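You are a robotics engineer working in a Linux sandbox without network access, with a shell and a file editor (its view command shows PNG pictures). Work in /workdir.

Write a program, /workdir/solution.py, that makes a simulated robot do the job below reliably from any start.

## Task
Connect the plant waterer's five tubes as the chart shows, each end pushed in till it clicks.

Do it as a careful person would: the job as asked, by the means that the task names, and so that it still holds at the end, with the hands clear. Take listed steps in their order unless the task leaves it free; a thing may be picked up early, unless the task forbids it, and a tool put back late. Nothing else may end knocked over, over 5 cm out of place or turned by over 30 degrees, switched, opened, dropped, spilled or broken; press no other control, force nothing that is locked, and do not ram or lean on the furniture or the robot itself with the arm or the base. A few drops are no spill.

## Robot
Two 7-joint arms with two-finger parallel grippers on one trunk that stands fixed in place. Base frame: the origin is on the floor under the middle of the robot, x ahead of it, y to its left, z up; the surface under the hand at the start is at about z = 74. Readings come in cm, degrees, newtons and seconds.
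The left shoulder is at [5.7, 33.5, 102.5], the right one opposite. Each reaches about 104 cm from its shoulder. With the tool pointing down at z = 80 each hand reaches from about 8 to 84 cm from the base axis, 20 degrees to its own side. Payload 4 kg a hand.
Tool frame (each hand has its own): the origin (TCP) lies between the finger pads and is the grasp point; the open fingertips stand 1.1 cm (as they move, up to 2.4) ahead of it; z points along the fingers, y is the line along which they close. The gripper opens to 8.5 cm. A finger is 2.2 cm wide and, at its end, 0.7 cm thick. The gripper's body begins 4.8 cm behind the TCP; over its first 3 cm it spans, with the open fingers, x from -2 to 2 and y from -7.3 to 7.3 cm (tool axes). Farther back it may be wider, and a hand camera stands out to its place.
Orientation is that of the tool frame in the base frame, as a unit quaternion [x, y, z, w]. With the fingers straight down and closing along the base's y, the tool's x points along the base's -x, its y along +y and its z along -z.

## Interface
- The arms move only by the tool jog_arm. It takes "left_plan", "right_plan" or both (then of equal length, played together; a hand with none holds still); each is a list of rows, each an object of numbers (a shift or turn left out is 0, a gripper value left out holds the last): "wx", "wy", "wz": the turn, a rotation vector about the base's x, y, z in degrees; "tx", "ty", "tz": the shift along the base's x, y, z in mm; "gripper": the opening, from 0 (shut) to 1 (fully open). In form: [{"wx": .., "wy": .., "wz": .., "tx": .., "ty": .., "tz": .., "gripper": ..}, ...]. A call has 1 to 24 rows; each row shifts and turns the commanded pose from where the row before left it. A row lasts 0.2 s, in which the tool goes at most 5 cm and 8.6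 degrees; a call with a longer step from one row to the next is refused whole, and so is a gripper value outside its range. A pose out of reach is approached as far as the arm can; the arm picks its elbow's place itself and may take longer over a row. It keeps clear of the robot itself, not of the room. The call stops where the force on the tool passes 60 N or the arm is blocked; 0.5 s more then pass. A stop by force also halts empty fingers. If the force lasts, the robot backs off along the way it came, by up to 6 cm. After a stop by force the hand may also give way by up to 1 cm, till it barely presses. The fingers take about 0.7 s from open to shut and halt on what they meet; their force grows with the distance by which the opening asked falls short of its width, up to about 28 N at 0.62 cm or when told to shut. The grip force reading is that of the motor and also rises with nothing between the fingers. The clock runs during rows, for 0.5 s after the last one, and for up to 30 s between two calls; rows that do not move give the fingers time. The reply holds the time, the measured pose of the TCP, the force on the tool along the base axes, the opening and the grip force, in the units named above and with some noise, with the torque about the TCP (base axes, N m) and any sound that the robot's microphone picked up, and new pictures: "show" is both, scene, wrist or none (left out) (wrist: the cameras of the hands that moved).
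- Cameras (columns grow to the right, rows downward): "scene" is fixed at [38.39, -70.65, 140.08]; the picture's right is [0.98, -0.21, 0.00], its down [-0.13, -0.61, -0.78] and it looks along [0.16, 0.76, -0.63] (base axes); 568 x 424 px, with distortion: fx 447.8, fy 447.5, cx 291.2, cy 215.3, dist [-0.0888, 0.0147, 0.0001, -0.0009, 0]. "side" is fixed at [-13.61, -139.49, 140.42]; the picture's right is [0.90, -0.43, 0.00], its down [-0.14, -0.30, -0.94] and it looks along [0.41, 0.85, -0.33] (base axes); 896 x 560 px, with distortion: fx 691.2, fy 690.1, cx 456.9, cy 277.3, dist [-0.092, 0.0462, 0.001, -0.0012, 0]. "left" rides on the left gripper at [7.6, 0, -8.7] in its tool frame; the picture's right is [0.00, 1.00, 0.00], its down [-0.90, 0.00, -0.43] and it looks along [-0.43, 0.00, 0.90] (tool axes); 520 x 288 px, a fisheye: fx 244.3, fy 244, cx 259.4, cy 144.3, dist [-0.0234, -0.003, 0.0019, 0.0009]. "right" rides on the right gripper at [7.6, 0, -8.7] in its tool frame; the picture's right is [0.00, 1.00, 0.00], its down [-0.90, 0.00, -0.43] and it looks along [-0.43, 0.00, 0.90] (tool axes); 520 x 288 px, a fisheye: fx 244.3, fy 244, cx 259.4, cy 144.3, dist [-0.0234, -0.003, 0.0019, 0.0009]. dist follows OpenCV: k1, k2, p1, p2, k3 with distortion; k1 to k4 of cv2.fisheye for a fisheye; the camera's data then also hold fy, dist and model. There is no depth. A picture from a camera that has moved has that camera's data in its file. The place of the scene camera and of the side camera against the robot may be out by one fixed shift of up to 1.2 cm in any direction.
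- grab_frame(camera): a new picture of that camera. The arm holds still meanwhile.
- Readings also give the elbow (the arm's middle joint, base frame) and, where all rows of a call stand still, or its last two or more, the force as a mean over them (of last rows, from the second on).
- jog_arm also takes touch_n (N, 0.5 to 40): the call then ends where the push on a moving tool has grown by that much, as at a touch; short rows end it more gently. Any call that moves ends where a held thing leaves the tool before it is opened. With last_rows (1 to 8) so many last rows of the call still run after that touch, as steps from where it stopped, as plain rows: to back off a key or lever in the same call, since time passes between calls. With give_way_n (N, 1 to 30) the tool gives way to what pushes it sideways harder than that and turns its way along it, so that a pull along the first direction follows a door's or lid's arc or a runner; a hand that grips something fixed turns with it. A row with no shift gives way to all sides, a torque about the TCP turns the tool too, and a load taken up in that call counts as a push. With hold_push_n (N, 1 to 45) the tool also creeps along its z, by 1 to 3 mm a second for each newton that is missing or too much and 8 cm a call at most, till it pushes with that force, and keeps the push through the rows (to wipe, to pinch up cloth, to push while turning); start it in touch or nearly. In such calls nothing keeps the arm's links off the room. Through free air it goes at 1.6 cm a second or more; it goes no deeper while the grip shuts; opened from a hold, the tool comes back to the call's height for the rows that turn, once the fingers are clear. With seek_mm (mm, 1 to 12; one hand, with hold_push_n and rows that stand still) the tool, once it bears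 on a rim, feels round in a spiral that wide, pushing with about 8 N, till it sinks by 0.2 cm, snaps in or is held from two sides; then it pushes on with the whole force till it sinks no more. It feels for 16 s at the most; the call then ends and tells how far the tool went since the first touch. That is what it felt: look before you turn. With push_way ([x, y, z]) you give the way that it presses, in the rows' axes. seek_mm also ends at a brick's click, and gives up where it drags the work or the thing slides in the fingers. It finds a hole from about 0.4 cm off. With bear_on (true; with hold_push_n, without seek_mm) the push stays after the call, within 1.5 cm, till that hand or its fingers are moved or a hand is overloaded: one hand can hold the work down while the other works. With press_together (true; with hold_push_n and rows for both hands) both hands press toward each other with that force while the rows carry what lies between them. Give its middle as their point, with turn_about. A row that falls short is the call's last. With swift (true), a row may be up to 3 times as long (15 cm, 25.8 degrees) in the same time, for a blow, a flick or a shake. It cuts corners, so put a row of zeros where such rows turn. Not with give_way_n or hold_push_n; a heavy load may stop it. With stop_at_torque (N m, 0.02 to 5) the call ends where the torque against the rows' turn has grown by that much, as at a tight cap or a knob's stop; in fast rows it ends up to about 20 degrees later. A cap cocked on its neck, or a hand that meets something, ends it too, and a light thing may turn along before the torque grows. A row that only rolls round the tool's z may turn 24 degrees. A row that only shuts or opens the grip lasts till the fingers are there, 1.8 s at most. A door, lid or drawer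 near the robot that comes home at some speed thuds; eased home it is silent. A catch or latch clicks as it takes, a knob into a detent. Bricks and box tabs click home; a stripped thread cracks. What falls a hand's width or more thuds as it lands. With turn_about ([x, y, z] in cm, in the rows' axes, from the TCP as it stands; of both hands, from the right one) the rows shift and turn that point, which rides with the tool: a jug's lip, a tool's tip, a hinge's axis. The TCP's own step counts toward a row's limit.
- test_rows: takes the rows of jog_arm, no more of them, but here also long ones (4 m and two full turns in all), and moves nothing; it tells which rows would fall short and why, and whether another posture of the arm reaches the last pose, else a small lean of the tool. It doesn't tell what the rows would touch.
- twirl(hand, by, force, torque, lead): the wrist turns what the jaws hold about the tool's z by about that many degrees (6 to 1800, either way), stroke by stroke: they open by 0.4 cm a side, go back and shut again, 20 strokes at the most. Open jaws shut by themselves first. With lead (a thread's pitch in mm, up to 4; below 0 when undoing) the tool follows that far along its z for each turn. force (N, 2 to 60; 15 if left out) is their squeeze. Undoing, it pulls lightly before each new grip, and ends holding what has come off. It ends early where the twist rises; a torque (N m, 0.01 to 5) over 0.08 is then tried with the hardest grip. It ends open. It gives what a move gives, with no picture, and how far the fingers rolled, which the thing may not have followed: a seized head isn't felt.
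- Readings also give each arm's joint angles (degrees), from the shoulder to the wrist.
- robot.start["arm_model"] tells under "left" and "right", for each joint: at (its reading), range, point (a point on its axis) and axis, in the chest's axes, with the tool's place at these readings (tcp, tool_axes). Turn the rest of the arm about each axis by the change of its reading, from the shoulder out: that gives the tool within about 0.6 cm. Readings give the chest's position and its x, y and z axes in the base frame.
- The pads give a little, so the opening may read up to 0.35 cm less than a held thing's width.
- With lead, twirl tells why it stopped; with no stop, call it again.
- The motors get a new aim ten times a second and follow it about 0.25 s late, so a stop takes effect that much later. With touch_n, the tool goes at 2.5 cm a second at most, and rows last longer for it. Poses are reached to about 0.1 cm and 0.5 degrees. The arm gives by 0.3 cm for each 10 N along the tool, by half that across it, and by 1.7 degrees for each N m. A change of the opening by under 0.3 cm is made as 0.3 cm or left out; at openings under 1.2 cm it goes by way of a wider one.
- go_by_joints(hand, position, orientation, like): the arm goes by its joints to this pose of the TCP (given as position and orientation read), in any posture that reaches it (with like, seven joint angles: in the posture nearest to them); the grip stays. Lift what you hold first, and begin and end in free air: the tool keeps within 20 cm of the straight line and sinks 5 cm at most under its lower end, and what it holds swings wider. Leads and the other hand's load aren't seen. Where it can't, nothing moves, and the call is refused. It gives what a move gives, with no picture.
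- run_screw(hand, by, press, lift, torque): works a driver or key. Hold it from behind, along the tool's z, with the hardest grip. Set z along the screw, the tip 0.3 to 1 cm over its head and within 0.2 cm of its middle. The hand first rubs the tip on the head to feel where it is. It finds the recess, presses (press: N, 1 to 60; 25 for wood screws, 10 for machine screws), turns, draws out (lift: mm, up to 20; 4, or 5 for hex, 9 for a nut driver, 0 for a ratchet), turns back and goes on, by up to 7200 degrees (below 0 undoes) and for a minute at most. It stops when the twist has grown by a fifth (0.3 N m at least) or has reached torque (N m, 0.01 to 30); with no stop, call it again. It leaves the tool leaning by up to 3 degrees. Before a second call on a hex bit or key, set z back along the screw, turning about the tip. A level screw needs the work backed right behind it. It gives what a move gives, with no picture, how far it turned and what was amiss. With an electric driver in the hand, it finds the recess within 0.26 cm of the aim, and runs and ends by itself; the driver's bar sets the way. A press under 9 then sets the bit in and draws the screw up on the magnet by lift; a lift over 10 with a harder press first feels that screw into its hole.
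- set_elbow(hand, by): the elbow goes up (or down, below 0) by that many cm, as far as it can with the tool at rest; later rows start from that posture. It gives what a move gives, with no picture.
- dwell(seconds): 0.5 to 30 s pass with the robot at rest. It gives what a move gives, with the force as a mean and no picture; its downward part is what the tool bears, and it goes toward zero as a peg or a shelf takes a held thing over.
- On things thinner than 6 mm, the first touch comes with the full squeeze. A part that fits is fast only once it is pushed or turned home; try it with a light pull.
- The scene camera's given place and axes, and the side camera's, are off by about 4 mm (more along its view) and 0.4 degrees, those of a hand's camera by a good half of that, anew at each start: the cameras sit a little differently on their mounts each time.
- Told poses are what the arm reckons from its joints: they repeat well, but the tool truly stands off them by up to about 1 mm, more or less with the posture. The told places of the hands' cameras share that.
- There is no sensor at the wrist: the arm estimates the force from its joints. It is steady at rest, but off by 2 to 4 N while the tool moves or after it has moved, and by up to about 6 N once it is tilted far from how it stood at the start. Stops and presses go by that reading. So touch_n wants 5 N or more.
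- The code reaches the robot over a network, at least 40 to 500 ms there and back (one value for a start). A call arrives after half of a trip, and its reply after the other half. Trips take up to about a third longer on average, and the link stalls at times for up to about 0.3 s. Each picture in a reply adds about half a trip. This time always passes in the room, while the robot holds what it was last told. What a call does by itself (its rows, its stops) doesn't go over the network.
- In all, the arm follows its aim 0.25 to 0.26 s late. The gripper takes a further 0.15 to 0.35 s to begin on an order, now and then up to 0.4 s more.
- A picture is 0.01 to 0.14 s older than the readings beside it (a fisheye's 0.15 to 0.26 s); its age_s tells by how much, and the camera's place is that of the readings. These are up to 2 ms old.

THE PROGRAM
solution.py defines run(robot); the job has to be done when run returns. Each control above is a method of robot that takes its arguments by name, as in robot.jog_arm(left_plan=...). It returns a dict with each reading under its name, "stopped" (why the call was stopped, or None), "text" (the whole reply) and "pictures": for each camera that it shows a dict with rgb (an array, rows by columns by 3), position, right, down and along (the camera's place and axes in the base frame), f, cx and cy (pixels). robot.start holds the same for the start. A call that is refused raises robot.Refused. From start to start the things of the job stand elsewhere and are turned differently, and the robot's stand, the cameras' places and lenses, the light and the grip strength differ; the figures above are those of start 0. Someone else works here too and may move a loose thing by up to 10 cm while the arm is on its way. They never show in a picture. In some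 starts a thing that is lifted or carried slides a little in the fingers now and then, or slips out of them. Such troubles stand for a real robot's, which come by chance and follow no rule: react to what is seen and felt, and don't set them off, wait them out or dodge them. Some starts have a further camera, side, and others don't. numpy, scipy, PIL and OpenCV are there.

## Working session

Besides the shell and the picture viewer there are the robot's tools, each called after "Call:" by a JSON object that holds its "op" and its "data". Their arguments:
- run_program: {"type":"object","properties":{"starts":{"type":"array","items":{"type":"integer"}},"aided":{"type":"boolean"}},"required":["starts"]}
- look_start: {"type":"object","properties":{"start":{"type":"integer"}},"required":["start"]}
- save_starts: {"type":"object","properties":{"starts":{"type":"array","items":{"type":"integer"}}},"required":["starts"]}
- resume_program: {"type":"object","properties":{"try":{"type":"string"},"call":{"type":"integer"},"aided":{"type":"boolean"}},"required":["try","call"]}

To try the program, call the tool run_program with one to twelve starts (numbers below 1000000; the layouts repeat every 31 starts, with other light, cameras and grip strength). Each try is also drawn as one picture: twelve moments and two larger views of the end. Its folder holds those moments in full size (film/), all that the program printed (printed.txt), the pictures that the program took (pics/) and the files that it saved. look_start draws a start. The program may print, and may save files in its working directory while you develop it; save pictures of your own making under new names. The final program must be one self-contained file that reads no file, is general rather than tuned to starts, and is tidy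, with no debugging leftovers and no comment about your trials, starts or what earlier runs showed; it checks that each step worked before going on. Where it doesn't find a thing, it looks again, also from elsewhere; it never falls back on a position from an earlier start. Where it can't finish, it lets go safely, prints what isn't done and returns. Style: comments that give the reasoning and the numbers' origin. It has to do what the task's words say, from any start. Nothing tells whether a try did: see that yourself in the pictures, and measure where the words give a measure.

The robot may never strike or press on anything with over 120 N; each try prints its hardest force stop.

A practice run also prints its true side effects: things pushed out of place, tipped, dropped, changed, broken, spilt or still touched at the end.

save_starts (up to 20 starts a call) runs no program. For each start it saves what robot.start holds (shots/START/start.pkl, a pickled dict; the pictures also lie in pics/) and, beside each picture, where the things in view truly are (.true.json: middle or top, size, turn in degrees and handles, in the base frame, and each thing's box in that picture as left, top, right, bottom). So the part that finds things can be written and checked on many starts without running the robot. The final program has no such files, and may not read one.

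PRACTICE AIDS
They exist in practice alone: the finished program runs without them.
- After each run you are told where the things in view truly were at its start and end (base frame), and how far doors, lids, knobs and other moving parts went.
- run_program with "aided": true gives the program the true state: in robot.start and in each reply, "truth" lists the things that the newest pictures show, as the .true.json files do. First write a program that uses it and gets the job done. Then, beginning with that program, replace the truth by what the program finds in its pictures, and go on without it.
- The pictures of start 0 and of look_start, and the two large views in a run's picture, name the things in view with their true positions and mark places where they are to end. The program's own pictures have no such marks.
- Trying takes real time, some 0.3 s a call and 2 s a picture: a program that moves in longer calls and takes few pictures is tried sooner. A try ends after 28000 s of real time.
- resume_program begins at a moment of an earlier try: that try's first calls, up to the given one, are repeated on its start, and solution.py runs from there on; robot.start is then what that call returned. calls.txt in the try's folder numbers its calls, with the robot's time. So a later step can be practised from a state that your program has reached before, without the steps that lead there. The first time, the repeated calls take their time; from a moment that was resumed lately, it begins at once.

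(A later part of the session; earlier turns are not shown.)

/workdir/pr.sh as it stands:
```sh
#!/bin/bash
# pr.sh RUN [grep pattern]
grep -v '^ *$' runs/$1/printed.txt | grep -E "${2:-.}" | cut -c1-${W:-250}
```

```bash
cd /workdir && W=230 ./pr.sh 024_start96 | sed -n 1,150p | grep -v "recheck\|fit \|NEW\|mount" | cut -c1-230
```

```text
[10 11s] pump 0.79 [49.9 -2.6 79. ] 0.0
[10 11s] trough 0.86 [62.3 -9.  81.2] 0.0
[10 11s] tank 0.6 [66.7 15.9 84.6] -6.0
[14 27s] found {'red': (array([ 45.28, -16.8 ]), 1.0, 0.0), 'yellow': (array([ 52.74, -32.52]), 1.0, 0.0)}
[20 34s] grasps [(array([ 47., -21.]), 90, (0.0, 2.8), 0.0), (array([ 47., -21.]), 90, (0.0, 1.9), 0.4), (array([ 45., -17.]), 90, (0.0, 2.8), 0.4), (array([ 47., -21.]), 90, (-1.2, 1.9), 0.6), (array([ 47., -21.]), 90, (1.2, 1.9)
[23 44s] near 0.0 2.8 [ 47.24 -20.77  74.69] [ 47.23 -20.75  74.7 ] [ 0.91  0.41 -0.03] 0.99 true [ 47.4 -20.6  74.7]
[25 50s] picked r [ 47.34 -20.73  76.69] F[ 0.58  1.49 -1.09] w1.4 q[-11  50 -43 106  48  45 145] [0. 0. 2.] [-0.12  0.    1.99]
[36 77s] viewed l [ 45.57  10.68 112.45] F[1.6 2.1 1.2] w8.5 q[ -42   27  -75   88   -5   66 -118] | r [ 40.77  -0.28 121.3 ] F[ 1.  -0.4  0.3] w1.4 q[ 10  22 -76  72  51  94 -75] [-0.17 -0.05  1.98]
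[36 77s] hanging [ 50.    0.  102.5] [ 50.23  -4.15 102.1 ] [-0.31 -0.1  -0.95] 1.0 true [ 50.3  -4.  102.2]
[40 86s] close [ 50.2   -4.07 102.19] [-0.31 -0.09 -0.95] 1.0 true [0.1  0.07 0.01]
[44 92s] took l [ 50.69  -2.86 103.93] F[1.64 2.33 2.33] w1.4 q[ -11   48  -60   72   -1   66 -132] [0.23 0.   2.11] true [0.28 0.05 2.11]
[45 95s] swap l [ 49.79   9.9  117.56] F[ 0.9  0.6 -1. ] w1.4 q[  13   34  -44   43   26  112 -144] | r [ 39.85   1.4  107.51] F[2.  0.6 1.6] w1.4 q[ 12  26 -72  94  56  78 -92] [ 0.3  -0.01  2.08]
[53 112s] viewed l [ 49.8    9.82 117.54] F[-0.4  2.1 -0.4] w1.4 q[  13   34  -44   43   26  112 -144] | r [ 41.    -2.57 112.51] F[1.8 2.3 0.4] w8.5 q[ -2  15 -75  97  50  71 100] [ 0.29 -0.02  2.06]
[53 112s] hanging [ 51.38   2.38 102.5 ] [ 46.28   3.1  104.47] [-0.03  0.29 -0.96] 1.0 true [ 46.2   3.2 104.5]
[57 118s] close [ 46.23   3.09 104.53] [-0.02  0.28 -0.96] 1.0 true [-0.03  0.11 -0.03]
[61 124s] took r [ 45.22   2.48 106.28] F[1.73 2.05 0.81] w1.36 q[ -1  20 -67 106  58  45  85] [0.16 0.   2.07] true [ 0.24 -0.01  2.11]
[63 127s] over l [ 61.04  -1.58 103.97] F[1.2 3.9 0.1] w1.4 q[  -6   40  -51   75   12   48 -146] | r [ 46.33   1.32 106.89] F[-1.5  1.2 -0.9] w1.36 q[ 12  35 -64  74  45  84 107] [0.34 0.03 2.05] [ 0.18 -0.02  2.12]
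[73 136s] port [49.9   1.22 79.6 ] [50.22  1.72 79.55] 0.82 slide 0.12
[73 136s] port [62.3  -4.88 81.8 ] [62.34 -4.78 81.68] 1.0 slide -0.02
[76 141s] hover l [61.96 -3.67 86.06] F[-0.1  2.2  1.1] w1.4 q[  -1   53  -43   85   18   26 -147] | r [49.    1.74 83.79] F[0.7 1.  0.2] w1.36 q[ 26  47 -43 108  89  56  57] [0.33 0.01 2.04] [ 0.26 -0.04  2.12]
   [77 145.4] jog_arm stopped: stopped in row 18 (right hand): the force on the tool changed by as much as was asked; the commanded pose now lies on the row's line, as far along as the tool got | ['heard: snap']
[77 145s] pushed right (0.12, 0, 0) [-0.07  0.03 -0.86] [3.5 0.4 2.4] 1.36 1 [ 0.17 -0.02  2.11]
   [79 151.2] jog_arm stopped: stopped in row 21 (left hand): the force on the tool changed by as much as was asked; the commanded pose now lies on the row's line, as far along as the tool got | []
[79 151s] pushed left (0.12, 0, 0) [ 0.03  0.09 -0.78] [1.4 1.1 2.2] 1.4 0 [0.22 0.   2.01]
   [80 154.3] jog_arm stopped: stopped in row 13 (left hand): the force on the tool changed by as much as was asked; the commanded pose now lies on the row's line, as far along as the tool got | []
[80 154s] pushed left (0.12, 0, 0.5) [ 0.04  0.12 -0.85] [1.6 1.3 0.9] 1.4 0 [0.1  0.01 2.03]
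   [81 157.5] jog_arm stopped: stopped in row 13 (left hand): the force on the tool changed by as much as was asked; the commanded pose now lies on the row's line, as far along as the tool got | ['heard: snap']
[81 158s] pushed left (0.12, 0, -0.5) [ 0.18 -0.15 -1.14] [2.9 0.4 0.4] 1.4 1 [0.14 0.03 2.  ]
[82 159s] DONE red
[89 171s] found {'yellow': (array([ 52.66, -32.49]), 1.0, 0.0)}
[94 176s] grasps [(array([ 53., -28.]), 90, (0.0, 2.8), 0.1), (array([ 53., -32.]), 90, (0.0, 2.8), 0.1), (array([ 53., -28.]), 90, (0.0, 1.9), 0.4), (array([ 53., -32.]), 90, (0.0, 1.9), 0.5), (array([ 53., -32.]), 55, (0.0, 2.8)
[97 186s] near 0.0 2.8 [ 53.07 -28.07  74.69] [ 53.14 -28.06  74.7 ] [ 1.   -0.08 -0.03] 1.0 true [ 53.3 -28.   74.7]
[99 191s] picked r [ 53.26 -28.08  76.75] F[ 0.92  1.22 -0.46] w1.4 q[-25  60 -55  94  53  60 129] [-0. -0.  2.] [-0.19 -0.02  2.04]
[110 219s] viewed l [ 45.6   10.7  112.52] F[1.1 2.8 0.8] w8.5 q[ -42   27  -75   88   -4   66 -118] | r [ 40.77  -0.3  121.34] F[ 1.7 -1.1  0.6] w1.4 q[ 10  22 -76  72  51  94 -74] [-0.25 -0.07  2.1 ]
[110 219s] hanging [ 50.    0.  102.5] [ 49.63   4.08 101.31] [-0.32  0.08 -0.94] 1.0 true [ 49.7   4.1 101.4]
[114 226s] close [ 49.6    4.16 101.42] [-0.32  0.07 -0.95] 1.0 true [ 0.1  -0.06 -0.02]
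[118 232s] took l [ 50.14   4.99 103.26] F[1.08 2.09 1.94] w1.4 q[ -15   46  -60   72    4   76 -131] [0.24 0.   2.05] true [0.23 0.05 2.12]
[119 234s] swap l [ 49.8    9.8  117.47] F[ 0.7  1.6 -0.8] w1.4 q[  13   34  -44   42   26  112 -144] | r [ 39.92   1.43 107.51] F[2.5 1.3 1.7] w1.4 q[ 13  26 -72  94  56  78 -92] [ 0.3  -0.01  2.09]
[127 252s] viewed l [ 49.81   9.77 117.45] F[0.  1.1 0.8] w1.4 q[  13   34  -44   42   26  112 -144] | r [ 40.96  -2.47 112.53] F[0.6 0.9 0.8] w8.5 q[ -2  15 -76  97  50  70 100] [0.3  0.09 2.17]
[127 252s] hanging [ 51.38   2.38 102.5 ] [ 47.98   1.89 101.97] [-0.06  0.29 -0.95] 0.98 true [ 47.9   2.  102. ]
[131 260s] close [ 47.97   1.94 101.96] [-0.06  0.29 -0.96] 1.0 true [-0.07  0.06  0.04]
[135 265s] took r [ 47.05   1.3  103.78] F[ 2.51 -1.02  1.37] w1.4 q[ -3  22 -65 107  58  41  88] [ 0.21 -0.    2.1 ] true [ 0.26 -0.02  2.05]
[137 268s] over l [ 61.09   6.76 103.96] F[0.8 2.  1. ] w1.4 q[ -19   39  -56   80   10   50 -139] | r [ 46.7   -2.07 106.96] F[ 0.5 -0.1 -1.9] w1.4 q[  6  32 -65  79  43  82 109] [0.27 0.05 2.07] [0.24 0.07 2.07]
[147 277s] port [50.22 -2.1  79.6 ] [50.34 -2.08 79.52] 0.8 slide 0.05
[147 277s] port [62.34  3.47 81.8 ] [62.48  3.44 81.7 ] 0.86 slide 0.12
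[150 282s] hover l [62.1   4.42 86.1 ] F[1.2 2.6 1.5] w1.4 q[ -12   52  -46   91   16   26 -139] | r [49.14 -2.1  83.85] F[2.8 0.  1.1] w1.4 q[ 21  45 -43 114  92  54  55] [0.25 0.02 2.13] [ 0.26 -0.    2.07]
   [151 286.3] jog_arm stopped: stopped in row 17 (right hand): the force on the tool changed by as much as was asked; the commanded pose now lies on the row's line, as far along as the tool got | []
[151 286s] pushed right (0.12, 0, 0) [-0.05  0.03 -0.61] [3.1 1.6 3.5] 1.4 0 [ 0.23 -0.02  2.08]
   [152 291.0] jog_arm stopped: stopped in row 20 (right hand): the held thing left the tool; the commanded pose is now the measured one | []
[152 291s] pushed right (0.12, 0, 0.5) [-2.09 -0.26 -2.51] [2.5 0.4 3.2] 0.0 0 [-2.87  0.22  1.82]
yellow tube: the right hand has no hold of the plug
[152 291s] MISHAP the right hand has no hold of the plug l [62.1   4.43 86.14] F[1.3 2.8 0.7] w1.4 q[ -12   52  -46   91   16   26 -139] | r [47.02 -2.44 80.98] F[2.5 0.4 3.2] w0.0 q[ 26  48 -40 120 103  56  39]
[162 306s] viewed l [ 49.76   9.78 117.46] F[-0.7  2.  -1.3] w1.4 q[  12   35  -48   43   29  112 -145] | r [ 40.96  -2.56 112.5 ] F[2.4 0.6 1.9] w8.5 q[  1  12 -69  97  46  68 103] [0.3  0.01 2.18]
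yellow tube: the hanging plug isn't in sight
[162 306s] MISHAP the hanging plug isn't in sight l [ 49.76   9.78 117.46] F[-0.7  2.  -1.3] w1.4 q[  12   35  -48   43   29  112 -145] | r [ 40.96  -2.56 112.5 ] F[2.4 0.6 1.9] w8.5 q[  1  12 -69  97  46  68 103]
[167 312s] viewed l [ 49.76   9.78 117.46] F[-0.4  1.6 -0.2] w1.4 q[  12   35  -48   43   29  112 -145] | r [ 40.93  -2.61 112.48] F[ 2.1  0.9 -0.8] w8.5 q[  1  12 -69  97  47  68 102] [0.3  0.01 2.18]
yellow tube: the hanging plug isn't in sight
[167 312s] MISHAP the hanging plug isn't in sight l [ 49.76   9.78 117.46] F[-0.4  1.6 -0.2] w1.4 q[  12   35  -48   43   29  112 -145] | r [ 40.93  -2.61 112.48] F[ 2.1  0.9 -0.8] w8.5 q[  1  12 -69  97  47  68 102]
   [170 339.1] jog_arm stopped: stopped in row 22 (left hand): the force on the tool changed by as much as was asked; the commanded pose now lies on the row's line, as far along as the tool got | []
[178 361s] found {}
[182 378s] found {'yellow': (array([34.85, 15.18]), 1.0, 0.81), 'green': (array([41.96, 14.29]), 1.0, 0.13), 'blue': (array([49.33, 30.35]), 0.97, 0.0), 'black': (array([45.29, 25.91]), 1.0, 0.55)}
[188 400s] grasps [(array([42., 14.]), 90, (0.0, 2.8), 0.0), (array([42., 14.]), 90, (0.0, 1.9), 0.4), (array([42., 14.]), 90, (1.2, 1.9), 0.6), (array([42., 14.]), 90, (-1.2, 1.9), 0.6), (array([42., 14.]), 55, (0.0, 2.8), 0.7)]
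[191 410s] near 0.0 2.8 [42.05 14.33 74.7 ] [42.08 14.33 74.71] [ 0.95 -0.3  -0.05] 1.0 true [42.3 14.3 74.7]
[193 415s] picked l [42.15 14.33 76.65] F[0.56 1.68 0.41] w1.4 q[ -2  50 -45 111  50  45 124] [0. 0. 2.] [-0.22  0.    1.94]
[204 442s] viewed l [ 40.86   0.33 121.35] F[ 1.4  2.8 -2. ] w1.4 q[ 10  22 -77  72  52  95 -75] | r [ 53.66 -10.92 112.45] F[-1.4 -0.6 -0.7] w8.5 q[ -29   35  -65   73    1   72 -119] [-0.29  0.01  1.97]
[204 442s] hanging [ 50.    0.  102.5] [ 50.42   4.06 101.84] [-0.29  0.06 -0.96] 1.0 true [ 50.2   4.1 101.9]
[208 452s] close [ 50.34   3.92 101.93] [-0.29  0.08 -0.95] 0.98 true [-0.14  0.18 -0.03]
[212 458s] took r [ 50.88   2.8  103.63] F[-0.89 -1.77 -0.9 ] w1.4 q[ -11   47  -59   73   -1   64 -131] [0.28 0.   2.04] true [0.16 0.09 2.23]
[213 460s] swap l [ 39.91  -1.4  107.46] F[ 1.5  2.9 -0.4] w1.4 q[ 12  27 -73  94  57  79 -94] | r [ 49.73  -9.82 117.6 ] F[ 0.4  1.7 -2.2] w1.4 q[  13   34  -42   42   25  112 -143] [0.18 0.07 2.21]
[221 478s] viewed l [ 40.25  -5.51 112.39] F[-0.5  3.5 -1.7] w8.5 q[ 21  27 -70  85  61  84  90] | r [ 49.74  -9.79 117.57] F[ 0.3 -0.1 -1.5] w1.4 q[  13   34  -42   42   25  112 -143] [0.22 0.07 2.18]
[221 478s] hanging [ 51.38  -2.38 102.5 ] [ 46.31  -2.91 104.33] [ 0.01 -0.3  -0.95] 1.0 true [ 46.3  -2.9 104.3]
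[225 484s] close [ 46.29  -2.97 104.36] [ 0.02 -0.3  -0.95] 1.0 true [ 0.01  0.07 -0.06]
[229 490s] took l [ 45.26  -2.37 106.17] F[ 1.1   2.9  -0.67] w1.36 q[ -4  23 -75 108  68  49  76] [0.27 0.   2.11] true [0.27 0.01 2.13]
[231 493s] over l [ 46.88  -9.78 106.89] F[ 0.8  1.8 -1.7] w1.36 q[ 26  45 -65  59  55  93 104] | r [ 61.14 -16.31 103.98] F[0.9 1.4 2. ] w1.4 q[ -32   38  -56   83    2   52 -125] [ 0.26 -0.02  2.2 ] [ 0.2  -0.04  2.17]
[241 502s] port [50.34 -9.72 79.6 ] [50.42 -9.66 79.61] 0.81 slide -0.04
[241 502s] port [ 62.48 -13.06  81.8 ] [ 62.34 -13.21  81.74] 0.93 slide -0.03
[244 507s] hover l [49.3  -9.62 83.92] F[1.2 2.6 0.5] w1.36 q[ 32  54 -48  94  87  65  62] | r [ 61.85 -14.17  86.03] F[ 2.1 -0.2  1.6] w1.4 q[ -25   52  -47   95    8   28 -122] [ 0.28 -0.07  2.15] [0.21 0.08 2.22]
   [245 511.4] jog_arm stopped: stopped in row 20 (left hand): the force on the tool changed by as much as was asked; the commanded pose now lies on the row's line, as far along as the tool got | ['heard: snap']
[245 511s] pushed left (0.12, 0, 0) [-0.03  0.05 -0.86] [0.9 1.1 0.7] 1.36 1 [ 0.24 -0.03  2.18]
   [247 516.8] jog_arm stopped: stopped in row 18 (right hand): the force on the tool changed by as much as was asked; the commanded pose now lies on the row's line, as far along as the tool got | ['heard: snap']
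[247 517s] pushed right (0.12, 0, 0) [-0.09 -0.03 -0.9 ] [2.8 1.1 1.8] 1.4 1 [0.17 0.08 2.12]
[248 518s] DONE green
[256 545s] found {}
[260 562s] found {'yellow': (array([34.88, 15.17]), 1.0, 0.88), 'blue': (array([49.36, 30.37]), 0.97, 0.0), 'black': (array([45.3 , 25.92]), 1.0, 0.69)}
[265 568s] grasps [(array([49., 30.]), 90, (3.6, 1.9), 3.2), (array([49., 30.]), 90, (-2.4, 1.9), 4.5), (array([49., 30.]), 90, (-3.6, 1.9), 4.7), (array([49., 30.]), 45, (-2.4, 1.9), 5.9), (array([50., 32.]), 90, (3.6, 1.9), 6.0)
[268 579s] near 3.6 1.9 [49.35 30.35 74.7 ] [49.41 30.38 74.69] [ 0.97 -0.25 -0.05] 0.99 true [49.7 30.4 74.7]
   [270 584.9] MOVED blue tube [41.4 34.6 74.4] -> [38.3 35.7 74.4] hands [49.54 30.39 76.79] [ 42.02 -27.   114.02]
[271 586s] picked l [49.52 30.4  76.69] F[0.89 1.18 0.43] w0.56 q[-29  58 -56 103  57  57 142] [-0. -0.  2.] [2.7  0.1  2.17]
blue tube: the left hand has no hold of the plug
[271 586s] MISHAP the left hand has no hold of the plug l [49.52 30.4  76.69] F[0.89 1.18 0.43] w0.56 q[-29  58 -56 103  57  57 142] | r [ 42.01 -27.   114.03] F[0.33 0.23 1.06] w8.5 q[ -63   19  -77   85   -1   86 -104]
[279 610s] found {}
[283 627s] found {'yellow': (array([34.86, 15.14]), 1.0, 0.96), 'blue': (array([46.41, 31.19]), 1.0, 0.65), 'black': (array([45.25, 25.91]), 1.0, 0.45)}
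[290 649s] grasps [(array([45., 26.]), 90, (0.0, 2.8), 0.0), (array([45., 26.]), 90, (0.0, 1.9), 0.4), (array([45., 26.]), 90, (1.2, 1.9), 0.6), (array([45., 26.]), 90, (-1.2, 1.9), 0.6), (array([45., 26.]), 55, (0.0, 2.8), 0.7)]
[293 658s] near 0.0 2.8 [45.39 25.95 74.69] [45.39 25.96 74.69] [ 0.99 -0.17 -0.03] 1.0 true [45.6 26.  74.7]
[295 664s] picked l [45.38 25.94 76.66] F[ 0.73  1.32 -0.06] w1.4 q[-18  46 -41 114  50  39 132] [-0. -0.  2.] [-0.22 -0.02  1.96]
[307 692s] viewed l [ 51.16  13.17 121.3 ] F[1.1 1.6 0.3] w1.4 q[-29  32 -73  60   8  89  51] | r [ 41.55  -0.93 112.48] F[-0.6  1.   0.1] w8.5 q[  5  17 -70  94  51  72  99] [-0.23  0.03  1.94]
[307 692s] hanging [ 52.    4.  102.5] [ 55.99   4.37 102.34] [ 0.03  0.31 -0.95] 0.97 true [ 55.9   4.5 102.4]
[311 702s] close [ 55.93   4.41 102.37] [ 0.01  0.31 -0.95] 0.81 true [-0.03  0.09  0.03]
[315 707s] took r [ 54.88   3.78 104.1 ] F[ 2.08 -3.99  1.96] w1.4 q[  3  30 -59  98  68  43  86] [ 0.23 -0.    2.1 ] true [ 0.23 -0.01  2.06]
[316 710s] swap l [ 46.71   5.11 107.5 ] F[ 1.7  2.1 -0.3] w1.4 q[-27  31 -72  89   9  59  46] | r [ 39.69  -5.66 117.52] F[ 0.8 -1.8 -2.1] w1.4 q[  5  32 -70  58  28 109 112] [0.28 0.03 2.04]
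[324 728s] viewed l [ 42.72   4.33 112.44] F[1.2 1.4 0.7] w8.5 q[ -31   20  -66   90  -12   62 -118] | r [ 39.65  -5.66 117.52] F[0.1 0.2 0.3] w1.4 q[  4  32 -70  58  28 109 112] [0.24 0.03 2.04]
[324 728s] hanging [ 47.15  -6.4  102.5 ] [ 45.96  -1.2  104.73] [-0.3  -0.07 -0.95] 0.88 true [ 45.9  -1.3 104.6]
[328 734s] close [ 45.88  -1.38 104.64] [-0.31 -0.07 -0.95] 0.88 true [ 0.02  0.08 -0.04]
[332 740s] took l [ 46.4   -0.28 106.31] F[0.69 1.71 1.19] w1.36 q[ -15   39  -56   80  -10   66 -127] [0.25 0.   2.05] true [ 0.27 -0.02  1.95]
[334 743s] over l [ 66.35  19.41 103.87] F[0.2 1.1 0.3] w1.36 q[ -23   50  -51   55    3   77 -107] | r [ 46.84   5.57 106.99] F[ 0.4  1.9 -1.6] w1.4 q[ 20  39 -62  67  48  88 106] [ 0.26 -0.02  1.97] [0.27 0.02 1.99]
[344 753s] port [50.42  5.62 79.6 ] [50.13  5.51 79.53] 0.85 slide -0.09
```

```bash
cd /workdir && cat > t50.py <<'EOF'
import sys,pickle,numpy as np
log=pickle.load(open(f'runs/{sys.argv[1]}/log.pkl','rb')); col=sys.argv[2]
for i in range(int(sys.argv[3]),min(int(sys.argv[4])+1,len(log))):
    n,k,r=log[i]
    T=[t for t in r.get('truth',[]) if t['name'].startswith(col+' tube')]
    if not T: continue
    print(i,n[:5],np.round(r.get('left_position',[0]),1),np.round(r.get('right_position',[0]),1),[(t['name'][len(col)+1:].replace('tube connector','c'),t.get('centre'),t.get('tilt'),t.get('size') if 'conn' not in t['name'] else '') for t in T])
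EOF
python3 t50.py 024_start96 yellow 148 172; W=230 ./pr.sh 024_start96 | sed -n 150,400p | grep -v "recheck\|fit \|NEW\|mount\|viewed\|close\|hover\|over \|port " | cut -c1-200 | head -90
```

```text
148 jog_a [61.2  6.6 89.7] [46.8 -2.1 87.6] [('tube', [54.5, 0.9, 95.4], None, None), ('c', [47.8, -2.1, 85.8], 2, ''), ('c', [61.6, 5.7, 87.8], 0, '')]
149 jog_a [62.1  4.3 89.3] [49.3 -2.  87. ] [('tube', [56.1, -0.2, 95.2], None, None), ('c', [50.3, -2.0, 85.2], 2, ''), ('c', [62.5, 3.4, 87.4], 0, '')]
150 jog_a [62.1  4.4 86.1] [49.1 -2.1 83.8] [('tube', [56.1, -0.3, 91.9], None, None), ('c', [50.1, -2.1, 82.0], 2, ''), ('c', [62.5, 3.5, 84.2], 0, '')]
151 jog_a [62.1  4.4 86.1] [49.2 -2.1 82.9] [('tube', [55.8, -0.5, 91.4], None, None), ('c', [50.2, -2.1, 81.1], 4, ''), ('c', [62.5, 3.5, 84.2], 0, '')]
152 jog_a [62.1  4.4 86.1] [47.  -2.4 81. ] [('tube', [56.4, -0.7, 91.5], None, None), ('c', [50.4, -2.2, 81.3], 5, ''), ('c', [62.5, 3.5, 84.2], 0, '')]
153 jog_a [62.1  4.4 86.1] [47.1 -2.4 81. ] [('tube', [56.4, -0.7, 91.5], None, None), ('c', [50.4, -2.2, 81.3], 5, ''), ('c', [62.5, 3.5, 84.2], 0, '')]
154 jog_a [62.1  4.4 86.1] [43.4 -2.6 85.7] [('tube', [56.4, -0.7, 91.5], None, None), ('c', [50.4, -2.2, 81.3], 5, ''), ('c', [62.5, 3.5, 84.2], 0, '')]
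155 jog_a [ 62.1   4.4 104. ] [ 43.5  -2.6 104.1] [('tube', [55.6, -1.5, 96.8], None, None), ('c', [50.4, -2.2, 81.3], 5, ''), ('c', [62.3, 3.8, 102.0], 10, '')]
156 go_by [ 49.8   9.8 117.5] [ 43.5  -2.6 104. ] [('tube', [47.5, 2.1, 108.1], None, None), ('c', [47.6, 2.2, 92.3], 10, ''), ('c', [49.7, 10.2, 115.4], 40, '')]
157 jog_a [ 49.8   9.8 117.4] [ 43.5  -2.6 104. ] [('tube', [46.9, 3.1, 107.8], None, None), ('c', [46.2, 5.1, 92.1], 12, ''), ('c', [49.7, 10.2, 115.3], 39, '')]
158 jog_a [ 49.8   9.8 117.4] [ 40.2   5.4 112.5] [('tube', [46.6, 3.5, 107.8], None, None), ('c', [45.6, 6.2, 92.3], 15, ''), ('c', [49.7, 10.2, 115.3], 39, '')]
159 dwell [ 49.8   9.8 117.4] [ 40.2   5.4 112.5] [('tube', [46.6, 3.6, 107.8], None, None), ('c', [45.5, 6.5, 92.3], 15, ''), ('c', [49.7, 10.2, 115.4], 39, '')]
160 grab_ [0] [0] [('tube', [46.6, 3.6, 107.8], None, None), ('c', [45.5, 6.5, 92.3], 15, ''), ('c', [49.7, 10.2, 115.4], 39, '')]
161 jog_a [ 49.8   9.8 117.5] [ 41.   -2.6 112.5] [('tube', [46.6, 3.6, 107.8], None, None), ('c', [45.5, 6.5, 92.3], 15, ''), ('c', [49.7, 10.2, 115.4], 39, '')]
162 grab_ [0] [0] [('tube', [46.6, 3.6, 107.8], None, None), ('c', [45.5, 6.5, 92.3], 15, ''), ('c', [49.7, 10.2, 115.3], 39, '')]
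163 jog_a [ 49.8   9.8 117.4] [ 40.3   5.5 112.5] [('tube', [46.6, 3.6, 107.8], None, None), ('c', [45.5, 6.5, 92.3], 15, ''), ('c', [49.7, 10.2, 115.3], 39, '')]
164 dwell [ 49.8   9.8 117.4] [ 40.3   5.5 112.5] [('tube', [46.6, 3.6, 107.8], None, None), ('c', [45.5, 6.5, 92.3], 15, ''), ('c', [49.7, 10.2, 115.4], 39, '')]
165 grab_ [0] [0] [('tube', [46.6, 3.6, 107.8], None, None), ('c', [45.5, 6.5, 92.3], 15, ''), ('c', [49.7, 10.2, 115.4], 39, '')]
166 jog_a [ 49.8   9.8 117.5] [ 40.9  -2.6 112.5] [('tube', [46.6, 3.6, 107.8], None, None), ('c', [45.5, 6.5, 92.3], 15, ''), ('c', [49.7, 10.2, 115.4], 39, '')]
167 grab_ [0] [0] [('tube', [46.5, 3.6, 107.8], None, None), ('c', [45.5, 6.5, 92.4], 16, ''), ('c', [49.7, 10.2, 115.3], 39, '')]
168 jog_a [ 44.9  14.5 118.4] [ 41.   -2.6 112.5] [('tube', [48.7, 20.3, 109.0], None, None), ('c', [48.2, 17.6, 93.6], 17, ''), ('c', [44.9, 14.3, 116.3], 35, '')]
169 jog_a [ 42.5  16.8 118.8] [ 41.   -2.6 112.5] [('tube', [48.5, 12.7, 109.4], None, None), ('c', [46.7, 13.0, 93.8], 13, ''), ('c', [42.2, 16.8, 116.7], 36, '')]
170 jog_a [42.2 17.  77.9] [ 41.   -2.6 112.5] [('tube', [45.6, 12.2, 76.1], None, None), ('c', [34.6, 15.2, 74.7], 89, ''), ('c', [42.0, 17.0, 75.7], 36, '')]
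171 jog_a [42.2 17.  77.8] [ 41.   -2.6 112.5] [('tube', [45.6, 12.9, 75.0], None, None), ('c', [34.8, 15.3, 74.7], 90, ''), ('c', [41.9, 17.0, 75.2], 61, '')]
172 jog_a [42.2 17.  83.8] [ 41.   -2.6 112.5] [('tube', [45.7, 13.2, 74.6], None, None), ('c', [34.9, 15.4, 74.7], 90, ''), ('c', [42.0, 18.5, 74.9], 77, '')]
   [348 761.7] jog_arm stopped: stopped in row 17 (right hand): the force on the tool changed by as much as was asked; the commanded pose now lies on the row's line, as far along as the tool got | []
[348 762s] pushed right (0.12, 0, 0) [-0.1   0.04 -0.63] [ 2.6 -0.7  3.6] 1.4 0 [ 0.12 -0.01  2.01]
   [349 765.7] jog_arm stopped: stopped in row 17 (right hand): the force on the tool changed by as much as was asked; the commanded pose now lies on the row's line, as far along as the tool got | []
[349 766s] pushed right (0.12, 0, 0.5) [-0.89  0.05 -1.37] [ 3.4  0.9 -1.2] 1.4 0 [-0.85  0.05  1.72]
   [350 768.7] jog_arm stopped: stopped in row 12 (right hand): the force on the tool changed by as much as was asked; the commanded pose now lies on the row's line, as far along as the tool got | []
[350 769s] pushed right (0.12, 0, -0.5) [-0.36  0.11 -1.55] [-0.6  2.   0.1] 1.4 0 [-0.93  0.01  1.68]
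   [353 777.4] jog_arm stopped: stopped in row 24 (right hand): the force on the tool changed by as much as was asked; the commanded pose now lies on the row's line, as far along as the tool got | []
[353 777s] pushed right (0.4, 0, 0) [-0.47 -0.11 -1.53] [2.6 1.1 2.4] 1.36 0 [-1.29 -0.04  1.57]
   [354 781.4] jog_arm stopped: stopped in row 17 (right hand): the force on the tool changed by as much as was asked; the commanded pose now lies on the row's line, as far along as the tool got | []
[354 781s] pushed right (0.4, 0, 0.5) [-1.95 -0.22 -2.53] [ 1.2 -0.7  2.2] 0.0 0 [-7.4   8.32 12.42]
black tube: the right hand has no hold of the plug
[354 781s] MISHAP the right hand has no hold of the plug l [66.81 17.14 89.48] F[0.8 1.5 1. ] w1.36 q[ -23   58  -47   69    5   57 -103] | r [46.95  5.17 80.96] F[ 1.2 -0.7  2.2] w0.0 q[ 34  51 -39 1
[364 796s] hanging [ 51.38   2.38 102.5 ] [48.41  3.08 98.39] [ 0.2   0.35 -0.92] 0.77 true [48.3  3.1 98.6]
[372 811s] took r [ 47.05   2.45 100.03] F[ 1.15 -0.74  0.08] w1.36 q[ 19  23 -47 121  99  43  38] [ 0.28 -0.    2.04] true [0.28 0.05 1.99]
   [388 833.5] jog_arm stopped: stopped in row 19 (right hand): the force on the tool changed by as much as was asked; the commanded pose now lies on the row's line, as far along as the tool got | ['h
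[388 834s] pushed right (0.12, 0, 0) [-0.05  0.06 -0.97] [0.8 1.1 4.4] 1.36 1 [ 0.21 -0.03  2.  ]
   [390 839.3] jog_arm stopped: stopped in row 20 (left hand): the force on the tool changed by as much as was asked; the commanded pose now lies on the row's line, as far along as the tool got | ['he
[390 839s] pushed left (0.12, 0, 0) [ 0.02 -0.04 -1.  ] [0.5 1.  2.7] 1.36 1 [0.18 0.04 1.98]
[391 840s] DONE black
[397 849s] found {}
[402 868s] found {'yellow': (array([43.26, 19.36]), 0.91, 0.0), 'blue': (array([46.44, 31.18]), 1.0, 0.0)}
[408 885s] grasps [(array([43., 20.]), 90, (0.0, 2.8), 0.0), (array([43., 20.]), 90, (0.0, 1.9), 0.3), (array([43., 20.]), 90, (1.2, 1.9), 0.6), (array([43., 20.]), 90, (-1.2, 1.9), 0.6), (array([43.,
[411 895s] near 0.0 2.8 [43.43 19.59 74.69] [43.45 19.56 74.7 ] [-0.94 -0.34 -0.04] 0.95 true [43.3 19.5 74.7]
[413 900s] picked l [43.41 19.5  76.74] F[0.19 1.15 0.1 ] w1.36 q[ -6  44 -38 116  49  36 -86] [-0.  0.  2.] [-0.18  0.05  2.04]
yellow tube: the hanging plug isn't in sight
[424 923s] MISHAP the hanging plug isn't in sight l [ 51.21  13.18 121.27] F[0.1 1.5 0.5] w1.36 q[-30  42 -94  60  27  92  38] | r [ 41.58  -0.92 112.53] F[ 1.   1.4 -0.4] w8.5 q[  5  17 -70  94  51  
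yellow tube: the hanging plug isn't in sight
[429 929s] MISHAP the hanging plug isn't in sight l [ 51.21  13.18 121.27] F[0.2 1.5 0.4] w1.36 q[-30  42 -94  60  27  92  38] | r [ 41.6   -0.99 112.5 ] F[ 0.6  1.2 -0.6] w8.5 q[  5  17 -70  94  51  
yellow tube: the hanging plug isn't in sight
[434 935s] MISHAP the hanging plug isn't in sight l [ 51.21  13.18 121.27] F[0.2 1.7 0.2] w1.36 q[-30  42 -94  60  27  92  38] | r [ 41.53  -0.94 112.55] F[ 2.4  1.7 -1. ] w8.5 q[  4  17 -71  94  51  
[444 970s] found {}
[448 987s] found {'yellow': (array([38.01,  6.9 ]), 1.0, 0.0), 'blue': (array([46.44, 31.17]), 1.0, 0.0)}
[454 1004s] grasps [(array([38.,  7.]), 55, (0.0, 2.8), 0.0), (array([38.,  7.]), 45, (0.0, 2.8), 0.2), (array([38.,  7.]), 55, (0.0, 1.9), 0.3), (array([38.,  7.]), 35, (0.0, 2.8), 0.4), (array([38.,
[458 1022s] near 0.0 2.8 [38.2   7.28 75.14] [38.17  7.19 75.05] [-0.84 -0.02 -0.55] 0.97 true [38.1  7.2 75.2]
[460 1028s] picked l [37.7   7.25 77.23] F[ 0.45  1.27 -1.05] w1.36 q[ 11  47 -42 111  46  42  98] [-0.49 -0.    2.19] [-0.45  0.03  2.02]
[464 1036s] refused it found no way there; nothing moved
[472 1055s] hanging [ 51.38   2.38 102.5 ] [54.71  0.55 99.99] [-0.26  0.8  -0.54] 0.95 true [ 54.4   0.8 100.1]
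[480 1072s] took r [ 54.29  -1.17 101.07] F[ 1.85 -1.93  1.67] w1.4 q[-36  72 -91 104  48  26 124] [0.27 0.   2.07] true [0.08 0.01 2.35]
[481 1076s] swap l [ 46.69   5.1  107.53] F[0.1 1.4 0.4] w1.36 q[  17   18  -12   83  -10   69 -128] | r [ 39.46  -5.76 117.5 ] F[ 0.4  0.5 -2.8] w1.4 q[  3  34 -78  59  33 111 109] [0.04 0.05 2.31]
yellow tube: the hanging plug isn't in sight
[489 1086s] MISHAP the hanging plug isn't in sight l [ 42.73   4.28 112.42] F[0.2 1.6 1.2] w8.5 q[ -32   20  -66   91  -13   61 -118] | r [ 39.48  -5.75 117.45] F[-1.8 -1.2 -0.5] w1.4 q[  3  34 -78  5
yellow tube: the hanging plug isn't in sight
[494 1092s] MISHAP the hanging plug isn't in sight l [ 42.78   4.28 112.44] F[0.7 1.6 0.3] w8.5 q[ -31   20  -66   90  -12   62 -119] | r [ 39.49  -5.74 117.45] F[-0.5  1.4 -0.2] w1.4 q[  3  34 -78  5
yellow tube: the hanging plug isn't in sight
[499 1098s] MISHAP the hanging plug isn't in sight l [ 42.76   4.27 112.5 ] F[1.1 2.3 0.1] w8.5 q[ -31   20  -66   91  -12   62 -118] | r [ 39.48  -5.74 117.46] F[-0.5 -0.4 -1.9] w1.4 q[  3  34 -78  5
   [501 1118.2] jog_arm stopped: stopped in row 22 (right hand): the force on the tool changed by as much as was asked; the commanded pose now lies on the row's line, as far along as the tool got | []
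[509 1130s] found {'yellow': (array([ 40.6 , -26.48]), 0.88, 0.0)}
[515 1138s] grasps [(array([ 44., -22.]), 90, (0.0, 2.8), 0.1), (array([ 41., -26.]), 90, (0.0, 2.8), 0.2), (array([ 44., -22.]), 90, (0.0, 1.9), 0.4), (array([ 41., -26.]), 90, (0.0, 1.9), 0.5), (arr
[518 1150s] near 0.0 2.8 [ 43.55 -22.25  74.69] [ 43.52 -22.33  74.67] [-0.87 -0.33  0.36] 0.95 true [ 43.5 -22.4  74.9]
[520 1156s] picked r [ 43.4  -22.41  76.75] F[-0.43  0.22  0.94] w1.36 q[ -6  40 -29 122  48  24 -36] [ 0. -0.  2.] [-0.16 -0.01  1.84]
yellow tube: the hanging plug isn't in sight
[531 1176s] MISHAP the hanging plug isn't in sight l [ 45.61  10.6  112.52] F[-0.6  2.8  1.1] w8.5 q[ -42   27  -75   88   -4   66 -118] | r [ 40.84  -0.3  121.36] F[ 1.8 -0.6 -1.7] w1.36 q[ 11  22 -7
[542 1230s] found {'blue': (array([46.43, 31.2 ]), 1.0, 0.0)}
[548 1249s] grasps [(array([47., 31.]), 90, (0.0, 1.9), 3.8), (array([47., 31.]), 90, (2.4, 1.9), 3.8), (array([47., 31.]), 90, (1.2, 1.9), 4.0), (array([47., 31.]), 90, (3.6, 1.9), 4.0), (array([47.,
[551 1259s] near 0.0 1.9 [46.56 31.2  74.69] [46.56 31.21 74.69] [ 0.96 -0.29 -0.03] 0.99 true [46.8 31.2 74.7]
[553 1264s] picked l [46.59 31.22 76.79] F[-0.29  1.06 -0.09] w1.4 q[-29  50 -48 113  55  44 144] [-0.  0.  2.] [-0.2   0.04  2.09]
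[564 1294s] hanging [ 50.    0.  102.5] [ 49.74  -4.14 102.77] [-0.33 -0.04 -0.94] 1.0 true [ 49.6  -4.1 102.8]
[572 1307s] took r [ 50.28  -5.19 104.65] F[-0.21 -1.64  2.  ] w1.4 q[ -16   45  -58   71    0   77 -129] [ 0.24 -0.    2.1 ] true [0.15 0.07 2.25]
[573 1309s] swap l [ 39.99  -1.39 107.47] F[-0.1  1.5 -2.5] w1.4 q[ 12  28 -74  94  58  79 -93] | r [ 49.83  -9.8  117.56] F[ 1.1  0.7 -2.2] w1.4 q[  12   34  -44   43   26  111 -144] [0.23 0.07 2.17]
[581 1327s] hanging [ 51.38  -2.38 102.5 ] [ 48.11  -2.14 102.54] [-0.03 -0.29 -0.96] 0.98 true [ 48.2  -2.1 102.5]
[589 1339s] took l [ 47.12  -1.56 104.3 ] F[ 0.04  1.58 -1.91] w1.4 q[ -5  27 -74 108  70  48  78] [ 0.2  -0.    2.12] true [ 0.22 -0.04  2.05]
   [605 1361.6] jog_arm stopped: stopped in row 21 (left hand): the force on the tool changed by as much as was asked; the commanded pose now lies on the row's line, as far along as the tool got | ['h
[605 1362s] pushed left (0.12, 0, 0) [-0.1   0.   -1.14] [ 0.5  1.4 -1.3] 1.4 1 [0.02 0.02 1.95]
   [607 1366.9] jog_arm stopped: stopped in row 18 (right hand): the force on the tool changed by as much as was asked; the commanded pose now lies on the row's line, as far along as the tool got | ['
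[607 1367s] pushed right (0.12, 0, 0) [-0.13 -0.04 -0.91] [ 3.5 -0.7  3. ] 1.4 1 [0.17 0.07 2.26]
[608 1368s] DONE blue
Not done, these tubes aren't connected: yellow
.                                                                                                                                                                                                       
real 2556 sim 1375.0 calls 612
```

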